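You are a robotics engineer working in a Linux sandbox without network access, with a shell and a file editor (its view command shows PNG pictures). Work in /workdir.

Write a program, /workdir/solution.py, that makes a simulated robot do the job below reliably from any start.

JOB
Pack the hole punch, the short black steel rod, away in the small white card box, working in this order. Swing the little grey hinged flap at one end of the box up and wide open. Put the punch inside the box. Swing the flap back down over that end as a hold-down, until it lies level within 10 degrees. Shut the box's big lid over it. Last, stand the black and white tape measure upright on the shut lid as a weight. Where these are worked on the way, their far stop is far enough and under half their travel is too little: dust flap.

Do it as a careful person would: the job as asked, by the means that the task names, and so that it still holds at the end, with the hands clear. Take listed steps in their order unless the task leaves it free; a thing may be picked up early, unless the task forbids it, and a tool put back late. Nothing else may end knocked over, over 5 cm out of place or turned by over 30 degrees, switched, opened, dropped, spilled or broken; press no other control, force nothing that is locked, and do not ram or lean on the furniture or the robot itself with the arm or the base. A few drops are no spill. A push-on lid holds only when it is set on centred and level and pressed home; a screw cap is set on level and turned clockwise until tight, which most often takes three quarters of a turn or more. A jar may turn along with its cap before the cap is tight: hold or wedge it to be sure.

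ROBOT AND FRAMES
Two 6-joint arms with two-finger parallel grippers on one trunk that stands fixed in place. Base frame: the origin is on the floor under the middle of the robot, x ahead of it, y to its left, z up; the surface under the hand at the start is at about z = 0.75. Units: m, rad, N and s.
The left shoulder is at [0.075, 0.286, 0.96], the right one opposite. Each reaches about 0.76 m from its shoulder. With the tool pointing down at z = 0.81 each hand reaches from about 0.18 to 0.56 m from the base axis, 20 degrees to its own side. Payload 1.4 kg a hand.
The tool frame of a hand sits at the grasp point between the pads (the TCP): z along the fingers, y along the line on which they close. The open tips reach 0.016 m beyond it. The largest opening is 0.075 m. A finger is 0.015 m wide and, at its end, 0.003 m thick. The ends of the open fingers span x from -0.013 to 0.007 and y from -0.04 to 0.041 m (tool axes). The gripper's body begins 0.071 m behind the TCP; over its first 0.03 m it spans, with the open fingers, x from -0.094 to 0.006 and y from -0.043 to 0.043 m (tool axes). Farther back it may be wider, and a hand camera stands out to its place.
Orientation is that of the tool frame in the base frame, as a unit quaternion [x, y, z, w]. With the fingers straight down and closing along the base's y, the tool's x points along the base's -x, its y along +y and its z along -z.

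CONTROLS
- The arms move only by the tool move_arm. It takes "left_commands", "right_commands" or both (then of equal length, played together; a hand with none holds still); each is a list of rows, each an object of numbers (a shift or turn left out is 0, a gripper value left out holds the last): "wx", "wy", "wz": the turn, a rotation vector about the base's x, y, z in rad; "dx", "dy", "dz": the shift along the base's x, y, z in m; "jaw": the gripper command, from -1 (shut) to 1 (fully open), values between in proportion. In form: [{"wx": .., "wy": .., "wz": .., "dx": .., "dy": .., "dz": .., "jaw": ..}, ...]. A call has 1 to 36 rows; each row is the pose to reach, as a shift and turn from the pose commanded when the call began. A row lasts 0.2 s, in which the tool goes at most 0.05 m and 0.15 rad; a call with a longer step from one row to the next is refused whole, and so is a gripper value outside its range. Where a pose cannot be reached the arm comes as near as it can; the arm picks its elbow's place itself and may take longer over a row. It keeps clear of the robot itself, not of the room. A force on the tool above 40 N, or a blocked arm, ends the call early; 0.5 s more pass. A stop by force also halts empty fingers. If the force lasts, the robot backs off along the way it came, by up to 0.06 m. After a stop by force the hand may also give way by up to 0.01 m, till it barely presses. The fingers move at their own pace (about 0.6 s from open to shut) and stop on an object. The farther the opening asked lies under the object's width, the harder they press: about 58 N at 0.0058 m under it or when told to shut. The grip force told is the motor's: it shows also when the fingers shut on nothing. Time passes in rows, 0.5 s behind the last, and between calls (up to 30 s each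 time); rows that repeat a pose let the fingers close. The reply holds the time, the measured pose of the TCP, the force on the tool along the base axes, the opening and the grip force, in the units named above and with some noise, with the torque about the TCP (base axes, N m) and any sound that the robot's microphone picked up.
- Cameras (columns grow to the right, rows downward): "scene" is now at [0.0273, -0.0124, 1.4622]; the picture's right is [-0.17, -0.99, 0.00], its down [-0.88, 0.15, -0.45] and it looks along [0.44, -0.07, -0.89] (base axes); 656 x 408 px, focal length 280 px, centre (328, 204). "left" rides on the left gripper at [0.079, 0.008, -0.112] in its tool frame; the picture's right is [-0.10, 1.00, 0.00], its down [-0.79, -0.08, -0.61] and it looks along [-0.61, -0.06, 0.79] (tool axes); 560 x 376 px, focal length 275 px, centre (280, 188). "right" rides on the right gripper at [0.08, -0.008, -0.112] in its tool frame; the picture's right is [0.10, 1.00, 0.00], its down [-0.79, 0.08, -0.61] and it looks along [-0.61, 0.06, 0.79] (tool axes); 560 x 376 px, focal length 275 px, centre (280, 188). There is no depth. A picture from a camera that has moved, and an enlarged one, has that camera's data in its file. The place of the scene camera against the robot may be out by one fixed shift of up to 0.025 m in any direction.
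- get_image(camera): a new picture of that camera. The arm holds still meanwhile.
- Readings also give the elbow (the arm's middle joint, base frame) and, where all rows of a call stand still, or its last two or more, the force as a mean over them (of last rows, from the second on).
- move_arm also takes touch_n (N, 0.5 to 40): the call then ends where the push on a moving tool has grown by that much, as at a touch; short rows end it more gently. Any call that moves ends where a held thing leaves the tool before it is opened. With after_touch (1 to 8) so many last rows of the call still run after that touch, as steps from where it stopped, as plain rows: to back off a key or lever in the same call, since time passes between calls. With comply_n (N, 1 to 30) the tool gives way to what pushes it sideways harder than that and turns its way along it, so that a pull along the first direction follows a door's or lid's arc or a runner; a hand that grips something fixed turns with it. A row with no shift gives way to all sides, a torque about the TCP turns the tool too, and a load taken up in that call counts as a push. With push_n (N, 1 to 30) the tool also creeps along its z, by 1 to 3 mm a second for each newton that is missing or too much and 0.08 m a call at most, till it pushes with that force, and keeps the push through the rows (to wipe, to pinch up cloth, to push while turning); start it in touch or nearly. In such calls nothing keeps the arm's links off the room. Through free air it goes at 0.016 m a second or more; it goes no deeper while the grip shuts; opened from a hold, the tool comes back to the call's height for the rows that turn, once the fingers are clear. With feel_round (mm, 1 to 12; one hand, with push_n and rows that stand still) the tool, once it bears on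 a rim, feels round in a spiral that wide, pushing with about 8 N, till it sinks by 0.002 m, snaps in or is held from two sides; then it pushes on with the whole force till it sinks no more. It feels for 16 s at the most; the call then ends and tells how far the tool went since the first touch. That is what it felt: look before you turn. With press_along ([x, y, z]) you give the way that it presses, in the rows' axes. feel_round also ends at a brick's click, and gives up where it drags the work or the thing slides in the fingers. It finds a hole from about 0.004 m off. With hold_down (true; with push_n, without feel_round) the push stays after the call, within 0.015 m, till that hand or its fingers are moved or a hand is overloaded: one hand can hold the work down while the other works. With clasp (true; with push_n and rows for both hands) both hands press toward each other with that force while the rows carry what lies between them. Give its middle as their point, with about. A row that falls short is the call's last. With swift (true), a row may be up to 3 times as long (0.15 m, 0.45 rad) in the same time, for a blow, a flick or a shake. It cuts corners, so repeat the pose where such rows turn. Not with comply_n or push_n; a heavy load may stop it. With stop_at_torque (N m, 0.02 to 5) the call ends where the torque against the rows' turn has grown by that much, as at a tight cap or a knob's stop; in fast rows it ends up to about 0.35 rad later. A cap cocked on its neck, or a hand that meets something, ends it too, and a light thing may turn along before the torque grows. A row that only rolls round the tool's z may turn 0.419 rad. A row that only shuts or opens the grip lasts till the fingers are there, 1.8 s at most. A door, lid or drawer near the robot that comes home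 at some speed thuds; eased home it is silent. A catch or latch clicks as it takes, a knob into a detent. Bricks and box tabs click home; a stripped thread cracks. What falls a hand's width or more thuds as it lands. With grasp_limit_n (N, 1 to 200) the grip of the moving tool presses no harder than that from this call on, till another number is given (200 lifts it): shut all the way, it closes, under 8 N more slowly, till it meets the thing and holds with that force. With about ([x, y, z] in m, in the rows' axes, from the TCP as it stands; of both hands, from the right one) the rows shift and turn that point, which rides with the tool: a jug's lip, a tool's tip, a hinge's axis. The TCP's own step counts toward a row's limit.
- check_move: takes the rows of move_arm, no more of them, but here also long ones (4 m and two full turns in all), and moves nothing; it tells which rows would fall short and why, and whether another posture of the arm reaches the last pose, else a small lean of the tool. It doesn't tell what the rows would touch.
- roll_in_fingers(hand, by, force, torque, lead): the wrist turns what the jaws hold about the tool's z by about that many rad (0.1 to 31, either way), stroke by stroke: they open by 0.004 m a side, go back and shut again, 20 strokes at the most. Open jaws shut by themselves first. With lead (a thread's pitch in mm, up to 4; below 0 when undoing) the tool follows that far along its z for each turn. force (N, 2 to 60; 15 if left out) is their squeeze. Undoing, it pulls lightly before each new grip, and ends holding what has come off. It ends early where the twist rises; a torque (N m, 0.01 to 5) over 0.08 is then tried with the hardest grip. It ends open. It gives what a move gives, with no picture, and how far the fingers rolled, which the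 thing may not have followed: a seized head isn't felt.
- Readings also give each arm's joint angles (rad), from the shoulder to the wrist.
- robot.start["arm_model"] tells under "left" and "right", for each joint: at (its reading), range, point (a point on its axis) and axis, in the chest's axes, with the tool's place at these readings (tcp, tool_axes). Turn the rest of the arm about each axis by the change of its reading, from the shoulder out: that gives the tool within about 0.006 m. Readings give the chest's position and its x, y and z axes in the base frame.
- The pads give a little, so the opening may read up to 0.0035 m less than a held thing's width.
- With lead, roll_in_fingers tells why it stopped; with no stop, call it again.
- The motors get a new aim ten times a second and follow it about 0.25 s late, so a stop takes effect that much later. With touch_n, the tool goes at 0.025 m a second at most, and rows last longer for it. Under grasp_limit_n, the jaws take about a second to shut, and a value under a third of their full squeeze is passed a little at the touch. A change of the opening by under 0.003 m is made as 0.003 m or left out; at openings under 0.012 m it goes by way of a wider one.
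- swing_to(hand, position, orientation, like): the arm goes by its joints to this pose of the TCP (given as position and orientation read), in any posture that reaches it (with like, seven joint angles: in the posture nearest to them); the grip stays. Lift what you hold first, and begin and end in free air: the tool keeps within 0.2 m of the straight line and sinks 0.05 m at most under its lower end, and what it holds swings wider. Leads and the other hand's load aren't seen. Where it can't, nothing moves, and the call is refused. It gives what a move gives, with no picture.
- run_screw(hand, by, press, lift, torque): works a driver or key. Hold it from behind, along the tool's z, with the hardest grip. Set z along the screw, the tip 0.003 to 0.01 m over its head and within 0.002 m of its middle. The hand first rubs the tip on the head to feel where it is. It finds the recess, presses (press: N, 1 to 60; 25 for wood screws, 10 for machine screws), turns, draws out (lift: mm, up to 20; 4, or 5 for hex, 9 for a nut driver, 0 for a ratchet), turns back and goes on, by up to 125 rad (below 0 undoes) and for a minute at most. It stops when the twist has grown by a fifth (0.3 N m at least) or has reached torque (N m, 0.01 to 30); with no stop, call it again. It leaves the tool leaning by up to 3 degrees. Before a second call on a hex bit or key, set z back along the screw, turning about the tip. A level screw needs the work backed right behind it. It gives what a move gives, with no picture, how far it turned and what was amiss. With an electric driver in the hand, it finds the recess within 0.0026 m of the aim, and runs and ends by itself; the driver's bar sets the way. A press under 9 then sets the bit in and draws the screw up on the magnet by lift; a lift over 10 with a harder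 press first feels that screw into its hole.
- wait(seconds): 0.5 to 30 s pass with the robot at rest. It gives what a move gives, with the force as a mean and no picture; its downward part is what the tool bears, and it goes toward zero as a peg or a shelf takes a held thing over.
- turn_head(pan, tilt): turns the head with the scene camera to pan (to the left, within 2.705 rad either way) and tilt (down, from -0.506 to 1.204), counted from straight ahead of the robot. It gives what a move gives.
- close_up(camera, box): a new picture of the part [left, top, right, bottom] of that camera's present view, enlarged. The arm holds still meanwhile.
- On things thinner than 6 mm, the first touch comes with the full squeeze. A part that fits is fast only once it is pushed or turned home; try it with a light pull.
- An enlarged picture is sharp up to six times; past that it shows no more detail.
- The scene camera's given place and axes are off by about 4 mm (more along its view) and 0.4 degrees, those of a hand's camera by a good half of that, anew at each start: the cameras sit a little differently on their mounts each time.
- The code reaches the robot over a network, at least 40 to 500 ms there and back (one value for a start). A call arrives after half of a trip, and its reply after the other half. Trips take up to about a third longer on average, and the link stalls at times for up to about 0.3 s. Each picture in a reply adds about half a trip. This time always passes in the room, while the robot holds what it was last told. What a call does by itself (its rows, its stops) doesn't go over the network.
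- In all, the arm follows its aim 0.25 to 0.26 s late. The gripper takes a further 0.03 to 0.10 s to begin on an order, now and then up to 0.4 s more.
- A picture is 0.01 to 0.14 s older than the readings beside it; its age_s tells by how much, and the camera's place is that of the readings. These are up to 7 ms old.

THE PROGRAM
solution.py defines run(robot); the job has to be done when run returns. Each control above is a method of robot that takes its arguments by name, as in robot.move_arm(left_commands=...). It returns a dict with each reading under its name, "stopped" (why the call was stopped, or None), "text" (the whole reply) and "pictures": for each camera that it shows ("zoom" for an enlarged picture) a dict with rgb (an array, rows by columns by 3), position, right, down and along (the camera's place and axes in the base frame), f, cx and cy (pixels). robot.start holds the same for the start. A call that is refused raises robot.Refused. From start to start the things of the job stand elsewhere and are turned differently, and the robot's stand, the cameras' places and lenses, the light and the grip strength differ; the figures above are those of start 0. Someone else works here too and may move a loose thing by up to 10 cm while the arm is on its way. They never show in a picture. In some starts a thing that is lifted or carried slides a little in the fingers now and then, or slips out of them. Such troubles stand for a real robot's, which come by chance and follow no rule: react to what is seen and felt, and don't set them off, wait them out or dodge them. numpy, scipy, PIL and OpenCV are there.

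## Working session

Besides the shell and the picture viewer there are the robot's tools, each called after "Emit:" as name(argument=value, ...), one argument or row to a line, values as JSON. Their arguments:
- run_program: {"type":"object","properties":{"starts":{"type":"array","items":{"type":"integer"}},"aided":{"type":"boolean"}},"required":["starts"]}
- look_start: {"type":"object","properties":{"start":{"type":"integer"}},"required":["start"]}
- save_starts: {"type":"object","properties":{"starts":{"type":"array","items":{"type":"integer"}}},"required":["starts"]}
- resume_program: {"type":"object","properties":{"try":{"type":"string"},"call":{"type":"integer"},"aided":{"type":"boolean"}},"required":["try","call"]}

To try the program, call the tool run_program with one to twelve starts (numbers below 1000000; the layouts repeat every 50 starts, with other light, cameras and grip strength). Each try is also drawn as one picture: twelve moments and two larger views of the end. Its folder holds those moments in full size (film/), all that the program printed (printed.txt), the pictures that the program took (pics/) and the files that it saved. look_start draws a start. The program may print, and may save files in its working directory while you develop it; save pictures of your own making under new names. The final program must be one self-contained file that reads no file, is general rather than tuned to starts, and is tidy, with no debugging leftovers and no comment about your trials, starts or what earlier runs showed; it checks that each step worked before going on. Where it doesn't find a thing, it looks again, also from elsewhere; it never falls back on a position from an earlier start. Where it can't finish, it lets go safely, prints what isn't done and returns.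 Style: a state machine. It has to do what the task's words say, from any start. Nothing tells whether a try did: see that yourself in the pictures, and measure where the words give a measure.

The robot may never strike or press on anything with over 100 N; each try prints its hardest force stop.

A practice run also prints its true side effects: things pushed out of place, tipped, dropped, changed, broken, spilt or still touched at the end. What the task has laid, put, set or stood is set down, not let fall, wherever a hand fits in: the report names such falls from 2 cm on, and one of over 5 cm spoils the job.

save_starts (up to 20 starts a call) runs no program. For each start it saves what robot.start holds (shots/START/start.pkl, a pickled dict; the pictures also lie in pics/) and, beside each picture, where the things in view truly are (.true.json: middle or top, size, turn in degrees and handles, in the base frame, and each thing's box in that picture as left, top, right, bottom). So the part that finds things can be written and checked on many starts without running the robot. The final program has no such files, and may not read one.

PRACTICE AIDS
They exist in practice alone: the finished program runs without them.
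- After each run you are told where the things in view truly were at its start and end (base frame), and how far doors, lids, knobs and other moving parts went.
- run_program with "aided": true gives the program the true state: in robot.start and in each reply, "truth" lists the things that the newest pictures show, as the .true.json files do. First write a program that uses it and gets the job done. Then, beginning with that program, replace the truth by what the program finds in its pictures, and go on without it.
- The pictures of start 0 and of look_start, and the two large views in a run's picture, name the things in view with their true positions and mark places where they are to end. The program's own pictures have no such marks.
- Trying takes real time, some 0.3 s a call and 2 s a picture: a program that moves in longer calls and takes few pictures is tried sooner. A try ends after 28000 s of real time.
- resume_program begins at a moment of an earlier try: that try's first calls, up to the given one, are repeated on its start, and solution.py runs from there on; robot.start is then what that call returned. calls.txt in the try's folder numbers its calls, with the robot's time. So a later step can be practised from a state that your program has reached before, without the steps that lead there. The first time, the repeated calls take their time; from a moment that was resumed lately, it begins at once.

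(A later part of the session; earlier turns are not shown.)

```bash
cd /workdir && sed -n 820,1220p solution.py
```

```text
                return bulk.underside(pose) > SAFE_Z
            return bulk.underside(pose) > TABLE_Z + 0.02 and bulk.clearance(pose, obstacles, 0.03) > 0.022

        def column(pose):
            poses = [pose]
            while not is_clear(poses[-1]):
                poses.append(self.within_reach(pose.shifted(0.01 * len(poses) * Z)))
            return poses

        up, down = column(self.aim), [pose for pose in column(goal)[::-1] if bulk.trunk_clearance(pose) > 0.005]
        postures = np.linspace(self.linkage.angles(up[-1]), self.linkage.angles(down[0]), 24)
        across = [column(self.linkage.pose(angles))[-1] for angles in postures[1:-1]]
        self.follow(up + across + down, TRAVEL if obstacles is None else NEAR, gap)

    def park(self):
        if self.aim.apart(self.rest)[0] > 0.06:
            self.travel(self.rest)
        self.skew, self.shift, self.trim = np.zeros((3, 3))

    def look(self):
        """A picture from the hand's camera, with the gripper and its load left out."""
        view = View.of(self.link.call("get_image", camera=self.side)["pictures"][self.side])
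        view.camera = self.pose @ self.reading.inverse() @ view.camera
        for part in gripper_parts(self.gap)[:7] + [self.load] * self.holding:
            view.hide(self.pose(part))
        return view

    def align(self, model, pose, doubt):
        """See a thing whose pose is known, learn from it where the tool truly is, and give the correction."""
        fit = search_near(self.look(), model, pose, doubt)
        distance, angle = fit.pose.apart(pose)
        if fit.score < 0.56 + 0.5 * angle or distance > self.largest_error:
            self.largest_error += 0.008
            raise Setback(f"the {self.side} hand does not see the thing where it was")
        before = self.pose
        self.learn(pose @ fit.pose.inverse() @ before)
        return before.apart(self.pose)[0]

    def close_in(self, model, pose, hover, obstacles):
        """Come to a pose over a thing, looking and correcting until the hand sees that it is there."""
        self.align(model, pose, FIRST_SIGHT)
        self.travel(hover, obstacles=obstacles)
        for _ in range(4):
            correction = self.align(model, pose, SECOND_SIGHT)
            self.follow([hover])
            if correction < 0.005:
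                self.settle(hover)
                return
        raise Setback(f"the thing under the {self.side} hand is not seen in one place")


class Head:
    """The head camera, turned to the table."""

    def __init__(self, link):
        self.link, self.angles, self.overview, self.height_error = link, None, None, 0.0

    def view_of(self, picture):
        view = View.of(picture)
        view.camera = view.camera.shifted(-self.height_error * Z)
        return view

    def look(self, pan, tilt):
        if (pan, tilt) != self.angles:
            self.link.call("turn_head", pan=pan, tilt=tilt)
            self.angles = pan, tilt
        self.overview = self.view_of(self.link.call("get_image", camera="scene")["pictures"]["scene"])
        return self.overview

    def close_up(self, point, radius):
        size = np.array(self.overview.grey.shape[::-1])
        half = np.clip(radius * self.overview.f / self.overview.depth(point), 16, size[1] / 2) * size / size[1]
        middle = np.clip(self.overview.pixels(point), half, size - half)
        box = [int(n) for n in np.r_[middle - half, middle + half]]
        return self.view_of(self.link.call("close_up", camera="scene", box=box)["pictures"]["zoom"])


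# ------------------------------------------------------------------ what is on the table

HEAD_ANGLES = ((0.0, 1.05), (0.5, 1.0), (-0.5, 1.0))
WORK_MIDDLE, WORK_HALF_SIZE = (0.44, 0.0), (0.27, 0.58)
LID_GUESSES = (110, 0, 30, 60, 88, 132)
PUNCH_HEIGHT, PUNCH_YAWS = TABLE_Z + PUNCH_RADIUS, range(0, 360, 10)
TAPE_POINTS = surface_points(tape_faces())


def level(pose, height):
    return upright(pose.yaw, (*pose.p[:2], height))


def floor_spots(step):
    """Points on the box's floor, in its frame."""
    return block(np.arange(-0.066, 0.067, step), np.arange(-0.041, 0.042, step), (FLOOR,))


def wall_spots():
    """For each wall of the box, points on the table along it, in the box's frame."""
    along, out = np.linspace(-1.2, 1.2, 12), np.array([0.005, 0.02, 0.05])
    return ([block(HALF_LENGTH * along, side * (HALF_WIDTH + out), (0,)) for side in (1, -1)]
            + [block(side * (HALF_LENGTH + out), HALF_WIDTH * along, (0,)) for side in (1, -1)])


def likely_places(view, models, height, yaws):
    """Where an overview shows something like one of the models."""
    likely = search_level(view, models, np.r_[WORK_MIDDLE, height], WORK_HALF_SIZE, yaws, 0.0025, 10)
    fits = (refine(view, model, pose, ON_TABLE, reaches=(3, 2, 2)) for model, pose in likely)
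    return [fit.pose.p for fit in distinct(fits, (0.03, np.inf))[:4]]


def warm_streaks(view, height):
    """Where an overview shows a streak of the punch's size and warm colour on the plain, dark table."""
    pixel_size, middle = 0.0025, np.r_[WORK_MIDDLE, height]
    plan = view.redrawn(LOOKING_DOWN, middle, pixel_size, WORK_HALF_SIZE[::-1])
    grey, warmth = (cv2.GaussianBlur(channel, (0, 0), 1.2) for channel in (plan.grey + 10, plan.warmth))
    table = np.percentile(grey, 30)
    dark = grey < 1.7 * table
    plain = dark & (np.abs(warmth - np.median(warmth[grey <= table])) < 0.06) & (plan.usable > 0)
    plain = np.pad(plain[5:-5, 5:-5], 5)
    best = np.zeros_like(grey)
    for angle in np.radians(range(0, 180, 10)):
        along = np.array([np.cos(angle), np.sin(angle)])
        sides = [np.round(5 * along * (side, -side)).astype(int) for side in (1, -1)]
        ridge = plan.warmth - np.maximum(*(np.roll(warmth, side, (0, 1)) for side in sides))
        alone = np.minimum(*(np.roll(plain, side, (0, 1)) for side in sides)) & (grey < 2.2 * table)
        line = cv2.line(np.zeros((31, 31)), *(np.round(15 + side * along).astype(int) for side in (15, -15)), 1)
        best = np.maximum(best, cv2.filter2D(np.tanh(ridge / 0.05) * alone, -1, line / line.sum()))
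    peaks = np.argwhere((best == cv2.dilate(best, np.ones((25, 25)))) & (best > 0.2))
    return [middle + LOOKING_DOWN[:, :2] @ (peak[::-1] - plan.pixels(middle)) * pixel_size
            for peak in sorted(peaks, key=lambda peak: -best[tuple(peak)])[:4]]


def shows_punch(fit):
    """Tells the punch, dark on plain ground, from a streak of warm colour at the edge of something else."""
    view = fit.view
    pixels, inward = view.outline(PUNCH.contour(view.eye(fit.pose)).beside(STEEL), fit.pose)
    step = inward * view.f / view.depth(fit.pose.p)
    ground = view.counts(pixels - 0.008 * step)
    if fit.score < 0.72 or fit.seen < 0.7 or ground.mean() < 0.3:
        return False
    inside, outside = sample(view.grey, np.array([pixels + 0.003 * step, pixels - 0.008 * step]))[:, ground] + 10
    dim, bright = np.percentile(outside, (20, 70))
    return np.median(inside) < 1.25 * np.median(outside) and bright < 1.5 * dim


def punch_lies_in(view, model, box):
    """Whether something dark and narrow, of about the punch's size, shows on the box's white floor."""
    step = 0.002
    floor = floor_spots(step)
    pixels = view.pixels(box(floor))
    size = int(0.022 * view.f / view.depth(box.p))
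    shade = view.grey / (cv2.morphologyEx(view.grey, cv2.MORPH_CLOSE, np.ones((size, size))) + 1)
    in_sight = view.counts(pixels) & (model.tones_seen(view.eye(box), floor) == INSIDE)
    dark = in_sight & (sample(shade, pixels[None])[0] < 0.6)
    return dark.sum() * step ** 2 > 0.7 * PUNCH_LENGTH * PUNCH_RADIUS


def hinge_angle(view, box, models, tones, rest):
    """Of box models by the angle of one part, the angle borne out best by the edges that the rest doesn't explain."""
    eye = view.eye(box)
    explained = cKDTree(view.pixels(box(rest.contour(eye).points)))
    apart = 0.003 * view.f / view.depth(box.p)
    evidence = {}
    for angle, model in models.items():
        contour = model.contour(eye).beside(*tones)
        contour = contour[explained.query(view.pixels(box(contour.points)))[0] > apart]
        evidence[angle] = sum((view.support(contour, box, reach) - 0.45).sum() for reach in (0.5, 1.5))
    return max(evidence, key=evidence.get)


def with_lid_fitted(fit):
    """A fit of the box made anew with the lid at the angle that the picture shows, and that angle."""
    models = {angle: box_model(None, angle) for angle in range(0, 151, 2)}
    likely = hinge_angle(fit.view, fit.pose, models, (WHITE, LIP), box_model(None, None))
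    return max(((refine(fit.view, model, fit.pose, STEADY), angle) for angle, model in models.items()
                if abs(angle - likely) <= 4), key=lambda pair: pair[0].evidence - 0.5 * abs(pair[1] - likely))


class Scene:
    """Where the things were last seen, and the angles of the box's flap and lid in degrees."""

    def __init__(self, head, arms):
        self.head, self.arms = head, arms
        self.box = self.flap = self.lid = self.punch = self.tape = self.tape_model = None

    @property
    def box_model(self):
        return box_model(self.flap, self.lid)

    def tape_points(self):
        return (self.tape @ TAPES[self.tape_model])(TAPE_POINTS) if self.tape else np.zeros((0, 3))

    def box_points(self, with_flap=True):
        return self.box(box_points(self.flap if with_flap else None, self.lid))

    def obstacles(self, with_flap=True):
        return np.vstack([self.box_points(with_flap), self.tape_points()])

    def overviews(self, thorough):
        """Pictures of the table: from the head, then from the head turned aside, then from the hands."""
        for angles in HEAD_ANGLES if thorough else HEAD_ANGLES[:1]:
            yield self.head.look(*angles)
        if thorough and not any(arm.holding for arm in self.arms):
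            for arm, heading in product(self.arms, (0, -25, 25)):
                place = arm.linkage.base + turn(Z, heading) @ (0.33, 0, 0)
                arm.travel(Pose(pointing(heading), (*place[:2], SAFE_Z + 0.05)), 0.0)
                view = arm.look()
                arm.park()
                yield view

    def examine(self, models, place, yaws, view=None):
        """Fits of some models near a place, the best first, in a new close-up unless a view is given."""
        size = models[0].radius
        slack = (0.04, 0.04, 0.004 if self.box else 0.02, 0.3, 0.3, 20)
        for _ in range(2):
            close = view or self.head.close_up(place + models[0].centre[2] * Z, max(size + 0.03, 0.09))
            fits = distinct(refine(close, model, pose, slack)
                            for model, pose in search_level(close, models, place, (0.03, 0.03), yaws, size / 45, 8))
            aside = np.r_[fits[0].pose.p[:2] - place[:2], 0]
            if np.linalg.norm(aside) < 0.03:
                break
            place = place + aside
        return fits

    def sightings(self, models, last, height, yaws, thorough=True):
        """Close fits of a thing: where it was, and then wherever an overview shows something like it.

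        A thing that has been seen before is sought only around that place and on the way from there to the box.
        """
        if last:
            yield self.examine(models, np.r_[last.p[:2], height], yaws)
        for view in self.overviews(thorough):
            for place in warm_streaks(view, height) if PUNCH in models else likely_places(view, models, height, yaws):
                if not last or np.linalg.norm(np.linspace(last.p, self.box.p) - place, axis=1).min() < 0.22:
                    yield self.examine(models, place, yaws, None if view is self.head.overview else view)

    def find_box(self):
        yaws = self.box.yaw + np.arange(-48, 49, 8) if self.box else range(0, 360, 8)
        for fits in self.sightings([box_model(None, lid) for lid in LID_GUESSES], self.box, TABLE_Z, yaws):
            fit, lid = max((with_lid_fitted(fit) for fit in fits[:3]), key=lambda pair: pair[0].evidence)
            if fit.score > 0.65:
                break
        else:
            raise Setback("the box is not to be seen")
        if not self.box:
            self.head.height_error = fit.pose.p[2] - TABLE_Z
        self.box, self.flap, self.lid = level(fit.pose, TABLE_Z), None, lid
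        if lid > 70:
            view = self.head.close_up(self.box((HALF_LENGTH - 0.025, 0, RIM)), 0.07)
            pose = refine(view, self.box_model, self.box, STEADY, reaches=(14, 10, 7, 4, 3, 2)).pose
            models = {angle: box_model(angle, lid) for angle in range(-5, 131, 3)}
            self.flap = hinge_angle(view, pose, models, (FLAP,), self.box_model)

    def find_punch(self, thorough):
        """Look for the punch on the open table, and tell whether it is there."""
        sightings = self.sightings([PUNCH], self.punch, PUNCH_HEIGHT, PUNCH_YAWS, thorough)
        return any(self.note_punch(fits[0]) for fits in sightings)

    def find_punch_beside_box(self, view):
        """Look for the punch around the box in a picture, and tell whether it is there."""
        for corners, *_ in box_faces(self.flap, self.lid):
            view.hide(self.box(np.maximum(corners, (-1, -1, 2 * PUNCH_RADIUS))), 2)
        if self.tape:
            view.hide(self.tape_points())
        likely = search_level(view, [PUNCH], level(self.box, PUNCH_HEIGHT).p, (0.2, 0.2), PUNCH_YAWS, 0.0012, 12)
        return any(self.note_punch(fit) for fit in distinct(refine(view, *guess, ON_TABLE) for guess in likely))

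    def note_punch(self, fit):
        found = shows_punch(fit)
        if found:
            self.punch = level(fit.pose, PUNCH_HEIGHT)
        return found

    def find_tape(self, handled, thorough):
        """Once the tape measure has been handled, it may be on the lid, and on any of its faces."""
        models, yaws = list(TAPES) if handled else [STANDING_TAPE], range(0, 360, 12)
        on_lid = (self.examine(models, self.box((x, 0, LID_TOP)), yaws) for x in (0, -0.045, 0.045) if handled)
        on_table = self.sightings(models, self.tape, TABLE_Z, yaws, thorough)
        self.tape = None
        for fits, height in ((on_lid, TABLE_Z + LID_TOP), (on_table, TABLE_Z)):
            for fit, *_ in fits:
                if self.shows_tape(fit):
                    self.tape, self.tape_model = level(fit.pose, height), fit.model
                    return

    def shows_tape(self, fit):
        """Whether the picture bears out a fit of the tape measure, given the box before, behind or under it."""
        place = self.box.inverse() @ fit.pose @ TAPES[fit.model]
        both = Model(moved(tape_faces(), place) + box_faces(self.flap, self.lid), 0.004)
        contour = both.contour(fit.view.eye(self.box)).beside(CASE)
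        return fit.score > 0.58 and fit.view.support(contour, self.box, 2).sum() > 0.73 * max(len(contour), 50)

    @property
    def tape_stands_on_lid(self):
        return (self.tape is not None and self.tape_model is STANDING_TAPE
                and (np.abs(self.box.inverse()(self.tape.p) - LID_TOP * Z) < (0.045, 0.025, 0.01)).all())


# ------------------------------------------------------------------ ways to do each step

# A path of tool poses, the first of them hovering clear of the work; the fingers' gap; how little it is liked.
Way = namedtuple("Way", "path gap cost load", defaults=[()])
Choice = namedtuple("Choice", "merit arm way")
PUNCH_LEANS, TAPE_LEANS = (20, 30, 12, 40), (10, 0, 20, -10, 30, -20, 40)
TOPPLED_LEANS = (57, -45, 64, -38, -55, 75, -70, -90, 90, -105, -125)


def rank(arms, ways, obstacles, wanted=0.012):
    """The arm and way with the most room: from the joints' ends, the obstacles, the trunk and the table."""
    best = Choice(-np.inf, None, None)
    for way in sorted(ways, key=lambda way: way.cost):
        eases = [arm.ease(way.path) for arm in arms]
        merit = max(eases)
        if merit - way.cost * abs(merit) > best.merit:
            bulk = Bulk(way.gap, *way.load)
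            body = bulk.corners[bulk.corners[:, 2] < 0]
            room = min(min(bulk.clearance(pose, obstacles, wanted), 0.4 * bulk.trunk_clearance(pose),
                           pose(body)[:, 2].min() - TABLE_Z - 0.005) for pose in way.path)
            merit = min(merit, room / wanted)
            merit -= way.cost * abs(merit)
            if merit > best.merit:
                best = Choice(merit, arms[np.argmax(eases)], way)
    return best


def feasible(choice):
    if choice.merit <= 0:
        raise Setback("no hand has a clear way to the work")
    return choice.arm, choice.way


def outlook_for(arm, way, middle, distance, scene):
    """A tool pose that sees a thing from some distance back of a way, or farther and higher to keep off the box."""
    hover, bulk, obstacles, to_box = way.path[0], Bulk(way.gap), scene.obstacles(), scene.box.inverse()
    options = []
    for far, raised in product(distance + np.array([0, 0.02, 0.05, 0.11]), (0, 0.5, 1)):
        R = from_rotvec(raised * np.cross(Z, hover.R[:, 2])) @ hover.R
        pose = arm.linkage.nearest(arm.within_reach(Pose(R, middle - R @ (0.04 - 0.35 * far, 0, far)), middle))
        hidden = scene.box_model.tones_seen(to_box(pose(LENS)), to_box([middle]))[0] != GROUND
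        room = bulk.clearance(pose, with_shadows(obstacles), 0.035) / 0.035
        options.append((room - 3 * far - 0.2 * raised - 0.4 * hidden, pose))
    return max(options, key=lambda option: option[0])[1]


def hooking_ways(box):
    """One finger of the open hand dips into the box, goes under the flap's edge and rises."""
    track = [(0.015, RIM + 0.022), (0.022, RIM + 0.005), (0.036, RIM - 0.022), (0.053, RIM - 0.022),
             (0.056, RIM + 0.045)]
    holds = [(80, 40, -40), (95, 30, -40), (65, 50, -40), (50, 60, -35), (100, 20, -35), (30, 60, -20), (20, 50, -15)]
    for (k, hold), y in product(enumerate(holds), (0.01, 0, -0.01)):
        path = [box @ fingertips(pointing(*hold), (x, y, z), WIDEST / 2 + 0.0015) for x, z in track]
        yield Way(path, WIDEST, 0.06 * k + 3 * (0.01 - y))


def turning_ways(box, start, ends):
    """The fingers go either side of the raised flap and turn with it about its hinge, to one of some angles."""
    for end, lean, y in product(ends, range(16, 57, 4), (0.008, -0.004, -0.014)):
        track = [(start, 0.052), (start, 0.013)] + [(angle, 0.013) for angle in np.linspace(start, end, 7)[1:]]
        path = [box @ flap_frame(angle) @ fingertips(pointing(90, lean, -90), (-out, y, 0))
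                for angle, out in track + [(end - 4 * np.sign(end - start), 0.052)]]
        yield Way(path, 0.03, abs(end - ends[0]) / 70 + abs(lean - 42) / 100 + 3 * (0.008 - y))


def flap_sweeping_ways(box, start):
    """The shut fingers come behind the flap, push it level till it is upright, and sweep it down on its stop."""
    places = [flap_frame(angle)((-0.019 / np.sin(np.radians(max(angle, 90))), 0.005, 0.004))
              for angle in np.linspace(start, -30, 10)]
    behind = places[0] + (0.016 * X if start > 50 else 0.012 * Z)
    places = [behind + 0.025 * Z, behind, *places, places[-1] + 0.05 * Z]
    for heading, lean, sway in product((90, 70, 110, 50, 130), range(20, 61, 10), (30, 15, 0, -15, -30)):
        best_sway = 30 if start > 100 else 0
        yield Way([box @ fingertips(pointing(heading, lean, sway), place) for place in places], 0.0,
                  abs(heading - 90) / 200 + abs(lean - 40) / 200 + abs(sway - best_sway) / 100)


def lid_sweeping_ways(box, start):
    """The shut fingers come down behind the lid and sweep it round until it lies on the rim.

    They close in on the hinge as they go, so that their friction holds the light box down.
    Where they lean over the lid's fold or lip, their shank pushes that instead.
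    """
    angles = np.linspace(start, -4, 10)
    overlaps = np.interp(angles, (0, 70, 110), (0.030, 0.022, 0.010))
    frames = [(lid_frame(angle), lip_frame(angle), overlap) for angle, overlap in zip(angles, overlaps)]
    bulk, points = Bulk(0.0), box_points(None, start)
    for ahead in range(-30, min(160 - start, 50) + 1, 10):
        _, back, up = turn(X, ahead).T
        places = [max(lid((overlap - LID_LENGTH) * Y), lip.p - overlap * up,
                      lip(-LIP_LENGTH * Y) - (overlap + LIP_LENGTH) * up, key=back.dot) for lid, lip, overlap in frames]
        behind = places[0] + 0.026 * (back if start > 50 else Z)
        places = [behind + 0.05 * up, behind, *places, places[-1] + 0.05 * Z]
        for heading, sway, x in product(range(30, 151, 30), range(-45, 46, 15), (0, 0.035, -0.035)):
            R = turn(X, ahead) @ turn(Y, sway) @ pointing(heading)
            path = [fingertips(R, place + x * X) for place in places]
            if bulk.clearance(path[1], points, 0.012) > 0.01:
                yield Way([box @ pose for pose in path], 0.0,
                          abs(heading - 90) / 500 + abs(ahead - 8) / 120 + abs(sway) / 200 + 6 * abs(x))


def pushing_ways(box, flap, lid, direction):
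    """The shut fingers come down beside the middle of a wall and slide the box 3 cm along one of its axes."""
    bulk, points = Bulk(0.0), box_points(flap, lid)
```

```bash
cd /workdir && sed -n 1220,1640p solution.py
```

```text
    bulk, points = Bulk(0.0), box_points(flap, lid)
    span = points[points[:, 2] < RIM] @ direction
    high, low = RIM + 0.024, RIM - 0.018
    track = [(-0.022, high), (-0.022, low), (0.028, low), (0.012, low), (0.008, high)]
    for wall, heading, lean, sway in product((span.min(), span.max()), range(0, 360, 30), (0, 20, 40), (0, 20, -20)):
        path = [fingertips(pointing(heading, lean, sway), (wall + along) * direction + z * Z) for along, z in track]
        if all(bulk.clearance(pose, points, 0.012) > 0.01 for pose in path[:2]):
            yield Way([box @ pose for pose in path], 0.0, abs(lean - 20) / 200 + abs(sway) / 200)


def punch_taking_ways(punch, lean):
    """The fingers come down either side of the punch's middle, to the surface that it lies on."""
    for heading, sway, gap in product((0, 180), range(-21, 22, 7), (0.04, 0.026)):
        grip = punch @ fingertips(pointing(heading, lean, sway), (-0.003, 0, 0.002 - PUNCH_RADIUS))
        yield Way([grip.shifted(0.025 * Z), grip], gap, abs(sway) / 30 + 10 * (0.04 - gap) + heading / 9000)


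def punch_laying_ways(box, lean):
    """The punch goes down about level and lengthwise in the middle of the box."""
    load = fingertips(pointing(0, lean), -0.003 * Z).inverse()(block((-0.05, 0.05), (-0.007, 0.007), (-0.005, 0.005)))
    for heading, slant, pitch, sway, y in product((180, 0), range(-30, 31, 10), (0, 12, -12), range(-42, 43, 7),
                                                  (0, 0.01, -0.01)):
        rest = box @ fingertips(pointing(heading + slant, lean + pitch, sway),
                                (0.003 if heading else -0.003, y, FLOOR + 0.003 + 0.0008 * abs(pitch)))
        yield Way([rest.shifted(up * Z) for up in (RIM + 0.02, RIM - 0.008, 0)], 0.02,
                  abs(slant) / 150 + abs(pitch) / 40 + abs(sway) / 250 + 5 * abs(y) + (0 if heading else 0.08), [load])


def peering_ways(box, model, spots, tone):
    """The hand's camera looks at spots of one tone in or beside the box, with as few of them hidden as can be."""
    for heading, slope, distance in product(range(0, 360, 15), range(0, 55, 6), (0.26, 0.31, 0.36)):
        place = spots.mean(axis=0) + turn(Z, heading) @ turn(Y, -slope) @ (distance * Z)
        hidden = np.mean(model.tones_seen(place, spots) != tone)
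        for glance in (24, 18):
            R = pointing(heading, slope - glance)
            yield Way([box @ Pose(R, place - R @ LENS)], WIDEST,
                      0.7 * hidden + slope / 600 + (24 - glance) / 100 + distance - 0.26)


def tape_grips(standing):
    """Tool poses in the tape measure's frame: across its sides if it stands, else across its ends."""
    if standing:
        return [Pose(pointing(heading, lean), HUB + 0.008 * Z) for lean, heading in product(TAPE_LEANS, (0, 180))]
    turns = [pointing(heading, lean) for lean, heading in product(TOPPLED_LEANS, (90, 270))]
    return [Pose(R, HUB - 0.006 * R[:, 2]) for R in turns]


def tape_taking_ways(tape, grip):
    """The fingers come down over the standing tape measure's flat sides."""
    for gap, sway in product((WIDEST, 0.06), (0, 8, -8, 16, -16)):
        hold = tape @ Pose(turn(X, sway) @ grip.R, grip.p)
        yield Way([hold.shifted(0.06 * Z), hold], gap, abs(sway) / 25 + 10 * (WIDEST - gap))


def toppled_taking_ways(tape, grip):
    """The open hand barely spans the lying tape measure: one finger goes down first and nudges it, then the other."""
    hold = tape @ grip
    track = [(14, 0.005, 0.042), (14, 0.005, 0.018), (14, -0.007, 0.018), (0, -0.012, 0.012), (0, -0.012, 0)]
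    for side in (1, -1):
        outward, tip = side * hold.R[:, 1], hold((0, side * WIDEST / 2, TIP))
        path = []
        for tilt, out, up in track:
            R = turn(np.cross(Z, outward), tilt)
            path.append(Pose(R @ hold.R, tip + R @ (hold.p - tip) + out * outward + up * Z))
        yield Way(path, WIDEST, 0)


def tape_setting_ways(box, spot, rest, grip):
    """The tape measure is stood on the lid; failing that, it is stood on a spot, or laid there with its top nearer."""
    for yaw in range(0, 360, 15):
        stood, laid = upright(yaw, spot), upright(yaw, spot) @ rest
        for tape, cost in ((upright(yaw, box(LID_TOP * Z)), 0), (stood, 0.5), (laid, 0.8 + 0.15 * laid.R[0, 2])):
            hold = tape @ grip
            yield Way([hold.shifted(0.025 * Z), hold], WIDEST, cost + 0.02 * (1 - hold.R[1, 1]))


# ------------------------------------------------------------------ the job

class State(Enum):
    START = auto()
    CHECK = auto()
    RAISE_FLAP = auto()
    OPEN_FLAP = auto()
    FIND_PUNCH = auto()
    LOOK_INSIDE = auto()
    LOOK_AROUND = auto()
    TAKE_PUNCH = auto()
    LAY_PUNCH = auto()
    RETURN_FLAP = auto()
    PRESS_FLAP = auto()
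    SHUT_LID = auto()
    TAKE_TAPE = auto()
    STAND_TAPE = auto()
    MAKE_ROOM = auto()
    SLIDE_BACK = auto()
    RECOVER = auto()
    GIVE_UP = auto()
    END = auto()


USUAL_TRIES = 5
MORE_TRIES = {State.CHECK: 36, State.RECOVER: 9, State.FIND_PUNCH: 9, State.TAKE_PUNCH: 7, State.TAKE_TAPE: 7}
STEPS = ("swing the flap wide open", "put the punch in the box", "swing the flap back down", "shut the lid",
         "stand the tape measure on the lid")
FLAP_OPEN, PUNCH_IN, FLAP_DOWN, LID_SHUT = range(1, 5)


class Job:
    """The state machine.  Each state has a method of its name, which gives the next state.

    Every step returns to CHECK, which sees whether it worked; a Setback leads to RECOVER.
    """

    def __init__(self, robot):
        link = Link(robot)
        self.arms = [Arm(link, "left", Pose(pointing(50, 10), (0.19, 0.48, 1.02))),
                     Arm(link, "right", Pose(pointing(-10, 10), (0.21, -0.35, 1.03)))]
        self.scene = Scene(Head(link), self.arms)
        self.tries = Counter()
        self.steps_done = 0
        self.carrier = self.hold = self.taken_from = None
        self.next_push, self.pushes = None, []

    def run(self):
        state = State.START
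        while state is not State.END:
            self.tries[state] += 1
            if self.tries[state] > MORE_TRIES.get(state, USUAL_TRIES):
                state = State.GIVE_UP
            try:
                state = getattr(self, state.name.lower())()
            except Setback as setback:
                print(f"{state.name}: {setback}")
                state = State.RECOVER

    # ---- the states

    def start(self):
        """Find the box, and the tape measure too, so that the hands keep off it."""
        state = self.check()
        self.scene.find_tape(handled=False, thorough=False)
        return state

    def check(self):
        """With the hands clear, see how things stand and choose the first step that is still open."""
        scene, tries = self.scene, self.tries
        for arm in self.arms:
            arm.park()
        scene.find_box()
        if self.steps_done < PUNCH_IN:
            if scene.flap is None:
                raise Setback("the lid hangs over the box")
            if scene.flap < (118 if tries[State.OPEN_FLAP] < 3 else 90):
                return State.RAISE_FLAP if scene.flap < 40 else State.OPEN_FLAP
            self.steps_done = FLAP_OPEN
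            return State.FIND_PUNCH
        if scene.flap is not None and scene.flap > (2 if tries[State.PRESS_FLAP] < 2 else 5):
            return State.RETURN_FLAP if scene.flap > 80 and tries[State.RETURN_FLAP] < 3 else State.PRESS_FLAP
        self.steps_done = FLAP_DOWN
        if scene.lid > (2 if tries[State.SHUT_LID] < 2 else 6):
            return State.SHUT_LID
        self.steps_done = LID_SHUT
        handled = tries[State.TAKE_TAPE] > 0
        scene.find_tape(handled, thorough=True)
        if self.pushes and (scene.tape_stands_on_lid or not handled):
            return State.SLIDE_BACK
        return State.END if scene.tape_stands_on_lid else State.TAKE_TAPE

    def raise_flap(self):
        """Hook the flap up far enough for the fingers to go either side of it."""
        arm, path = self.reach_box(hooking_ways(self.scene.box), self.scene.obstacles(with_flap=False))
        arm.follow(path[1:], CREEP)
        return State.CHECK

    def open_flap(self):
        """Swing the raised flap on to its far stop."""
        self.turn_flap([end for end in (130, 122, 112, 95) if end > self.scene.flap + 5])
        return State.CHECK

    def find_punch(self):
        """Look for the punch on the table; from more places, if it was neither in the box nor beside it."""
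        thorough = self.tries[State.LOOK_AROUND] > self.tries[State.TAKE_PUNCH]
        return State.TAKE_PUNCH if self.scene.find_punch(thorough) else State.LOOK_INSIDE

    def look_inside(self):
        """See whether the missing punch lies in the box."""
        if not punch_lies_in(self.peer_at(floor_spots(0.01), INSIDE), self.scene.box_model, self.scene.box):
            return State.LOOK_AROUND
        self.steps_done = PUNCH_IN
        return State.CHECK

    def look_around(self):
        """Look for the missing punch along the box's walls, where the head cannot see."""
        scene = self.scene
        last = scene.box.inverse()((scene.punch or scene.box).p)
        for spots in sorted(wall_spots(), key=lambda spots: -unit(spots.mean(axis=0)) @ last):
            if scene.find_punch_beside_box(self.peer_at(spots, GROUND)):
                return State.TAKE_PUNCH
        return State.CHECK

    def take_punch(self):
        """Pick the punch up by its middle."""
        scene = self.scene
        taking = self.plan_carry(PUNCH_LEANS, partial(punch_taking_ways, scene.punch), scene.obstacles())
        if self.needs_room(scene.punch, taking):
            return State.MAKE_ROOM
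        arm, (hover, grip) = self.reach(taking, PUNCH, scene.punch, 0.09)
        arm.lower(grip)
        arm.set_gap(0.0)
        if not 0.005 < arm.gap < 0.018:
            raise Setback("the fingers did not close on the punch")
        arm.load = (grip.inverse() @ scene.punch)(PUNCH.corners)
        arm.follow([hover])
        return State.LAY_PUNCH

    def lay_punch(self):
        """Lay the punch on the box's floor and see that it has stayed there."""
        scene = self.scene
        arm, way = feasible(rank([self.carrier], self.putting_ways(self.hold), scene.obstacles()))
        hover, _, rest = way.path
        outlook = arm.within_reach(Pose(hover.R @ turn(Y, self.hold - 5), hover.p + 0.035 * Z))
        arm.travel(outlook, obstacles=scene.obstacles())
        arm.close_in(scene.box_model, scene.box, hover, scene.obstacles())
        arm.lower(rest)
        arm.let_go(way.gap)
        arm.follow([hover, outlook])
        if punch_lies_in(arm.look(), scene.box_model, scene.box):
            self.steps_done = PUNCH_IN
        return State.CHECK

    def return_flap(self):
        """Swing the open flap back until it leans over the box."""
        self.turn_flap((50, 68, 90))
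        return State.CHECK

    def press_flap(self):
        """Sweep the flap down level."""
        scene = self.scene
        arm, path = self.reach_box(flap_sweeping_ways(scene.box, scene.flap), scene.obstacles(with_flap=False))
        arm.follow(path[1:-1], CREEP)
        arm.follow(path[-1:])
        return State.CHECK

    def shut_lid(self):
        """Sweep the lid down on the rim."""
        scene, before = self.scene, self.scene.box
        arm, path = self.reach_box(lid_sweeping_ways(scene.box, scene.lid), scene.tape_points())
        arm.follow(path[1:-1], 0.04)
        arm.follow(path[-1:])
        state = self.check()
        if state is State.SHUT_LID and before.inverse()(scene.box.p)[1] < -0.05:
            print("The box slides away instead of its lid shutting.")
            return State.GIVE_UP
        return state

    def take_tape(self):
        """Pick the tape measure up, whether it stands or has fallen on its side."""
        scene = self.scene
        if not scene.tape:
            raise Setback("the tape measure is not to be seen")
        standing = scene.tape_model is STANDING_TAPE
        ways = partial(tape_taking_ways if standing else toppled_taking_ways, scene.tape @ TAPES[scene.tape_model])
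        taking = self.plan_carry(tape_grips(standing), ways, scene.box_points())
        if self.needs_room(scene.tape, taking):
            return State.MAKE_ROOM
        arm, path = self.reach(taking, scene.tape_model, scene.tape, 0.12)
        grip = path[-1]
        arm.follow(path[1:], CAREFUL if standing else CREEP)
        arm.settle(grip, 0.003 if standing else 0.02)
        arm.set_gap(0.0)
        if abs(arm.gap - (TAPE_THICKNESS if standing else TAPE_LENGTH)) > 0.005:
            raise Setback("the fingers did not close on the tape measure")
        arm.load = self.hold.inverse()(STANDING_TAPE.corners)
        arm.follow([grip.shifted(0.03 * Z)])
        arm.settle(grip.shifted(0.03 * Z), 0.008)
        return State.STAND_TAPE

    def stand_tape(self):
        """Stand the tape measure on the lid, or put it down for a better hold if the wrist cannot."""
        scene = self.scene
        arm, way = feasible(rank([self.carrier], self.putting_ways(self.hold), scene.box_points()))
        hover, rest = way.path
        tape = rest @ self.hold.inverse()
        arm.travel(hover.shifted(0.01 * Z), obstacles=scene.box_points())
        if tape.p[2] > TABLE_Z + RIM:
            arm.close_in(scene.box_model, scene.box, hover, scene.box_points())
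        arm.lower(rest)
        arm.let_go(way.gap)
        arm.follow([rest.shifted(0.033 * tape.R @ Z + 0.02 * Z)])
        return State.CHECK

    def make_room(self):
        """Slide the box away from a thing that has come to lie too close beside it."""
        self.slide_box(self.next_push)
        self.pushes.append(self.next_push)
        return State.CHECK

    def slide_back(self):
        """Undo a slide of the box."""
        self.slide_box(-self.pushes.pop())
        return State.CHECK

    def recover(self):
        """After a setback, look at the box anew and go on with what is still held, or else start over."""
        arm = self.carrier
        if arm and arm.holding:
            arm.travel(self.taken_from[0].shifted(0.02 * Z), obstacles=self.scene.box_points())
            self.scene.find_box()
            return State.LAY_PUNCH if self.steps_done < PUNCH_IN else State.STAND_TAPE
        for arm in self.arms:
            if arm.load is not None or arm.aim.p[2] < SAFE_Z:
                arm.let_go(arm.gap + 0.015)
        return State.CHECK

    def give_up(self):
        """Put back what is held, draw the hands clear and tell what is left to do."""
        for arm in self.arms:
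            with suppress(Setback):
                if arm.holding:
                    hover, *_, grip = self.taken_from
                    arm.travel(hover)
                    arm.lower(grip)
            with suppress(Setback):
                arm.let_go(arm.gap + 0.02)
                arm.park()
        print("Not done:", "; ".join(STEPS[self.steps_done:]))
        return State.END

    # ---- what the states share

    def reach(self, choice, model, pose, distance):
        """Bring the chosen hand, by way of a look from some distance, to the beginning of its way."""
        arm, way = feasible(choice)
        hover, middle = way.path[0], pose.p + min(model.centre[2], 0.035) * Z
        arm.tried.append(hover)
        arm.travel(outlook_for(arm, way, middle, distance, self.scene), way.gap)
        arm.close_in(model, pose, hover, self.scene.obstacles())
        return arm, way.path

    def reach_box(self, ways, obstacles):
        return self.reach(rank(self.arms, ways, obstacles, 0.008), self.scene.box_model, self.scene.box, 0.14)

    def turn_flap(self, ends):
        """Take the flap loosely between the fingers and turn it to the first of some angles that suits an arm."""
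        scene = self.scene
        arm, path = self.reach_box(turning_ways(scene.box, scene.flap, ends), scene.obstacles(with_flap=False))
        arm.follow(path[1:2], CREEP)
        arm.set_gap(0.004)
        arm.follow(path[2:-1], 0.05)
        arm.set_gap(0.02)
        arm.follow(path[-1:])

    def slide_box(self, direction):
        scene = self.scene
        arm, path = self.reach_box(pushing_ways(scene.box, scene.flap, scene.lid, direction), scene.tape_points())
        arm.follow(path[1:], CREEP)

    def peer_at(self, spots, tone):
        """A hand camera's picture of some spots in or beside the box."""
        scene = self.scene
        ways = peering_ways(scene.box, scene.box_model, spots, tone)
        arm, way = feasible(rank(self.arms, ways, scene.obstacles(), 0.03))
        arm.travel(way.path[0], way.gap)
        arm.align(scene.box_model, scene.box, FIRST_SIGHT)
        view = arm.look()
        arm.park()
        return view

    def plan_carry(self, holds, taking_ways, obstacles):
        """Choose the hand and the hold that serve best both to take a thing and to put it down."""
        options = [(rank([arm], taking_ways(hold), with_shadows(obstacles)),
                    rank([arm], self.putting_ways(hold), obstacles), hold) for hold, arm in product(holds, self.arms)]
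        taking, _, self.hold = max(options, key=lambda option: np.ceil(10 * min(option[0].merit, option[1].merit)))
        self.carrier, self.taken_from = taking.arm, taking.way.path
        return taking

    def putting_ways(self, hold):
        """Ways to put down the thing whose turn it is."""
        scene = self.scene
        if self.steps_done < PUNCH_IN:
            return punch_laying_ways(scene.box, hold)
        spot = scene.tape.p if scene.tape.p[2] < TABLE_Z + RIM else scene.box(LID_TOP * Z)
        return tape_setting_ways(scene.box, spot, TAPES[scene.tape_model], hold)

    def needs_room(self, thing, taking):
        """Whether a thing is hard to take so close beside the box, and the box may yet be pushed away from it."""
        place = self.scene.box.inverse()(thing.p)
        gaps = np.abs(place[:2]) - (HALF_LENGTH, HALF_WIDTH)
        self.next_push = -np.sign(place) * (X, Y)[gaps.argmax()]
        return taking.merit < 0.4 and 0 < gaps.max() < 0.11 and sum(map(self.next_push.dot, self.pushes)) < 2


def run(robot):
    Job(robot).run()
```

```bash
cd /workdir && grep -c "truth\|pickle" solution.py; md5sum solution.py; cp solution.py dev/solution_v1.py
```

```text
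0
11569a03abbb63e829b7f4b288f21968  solution.py
```

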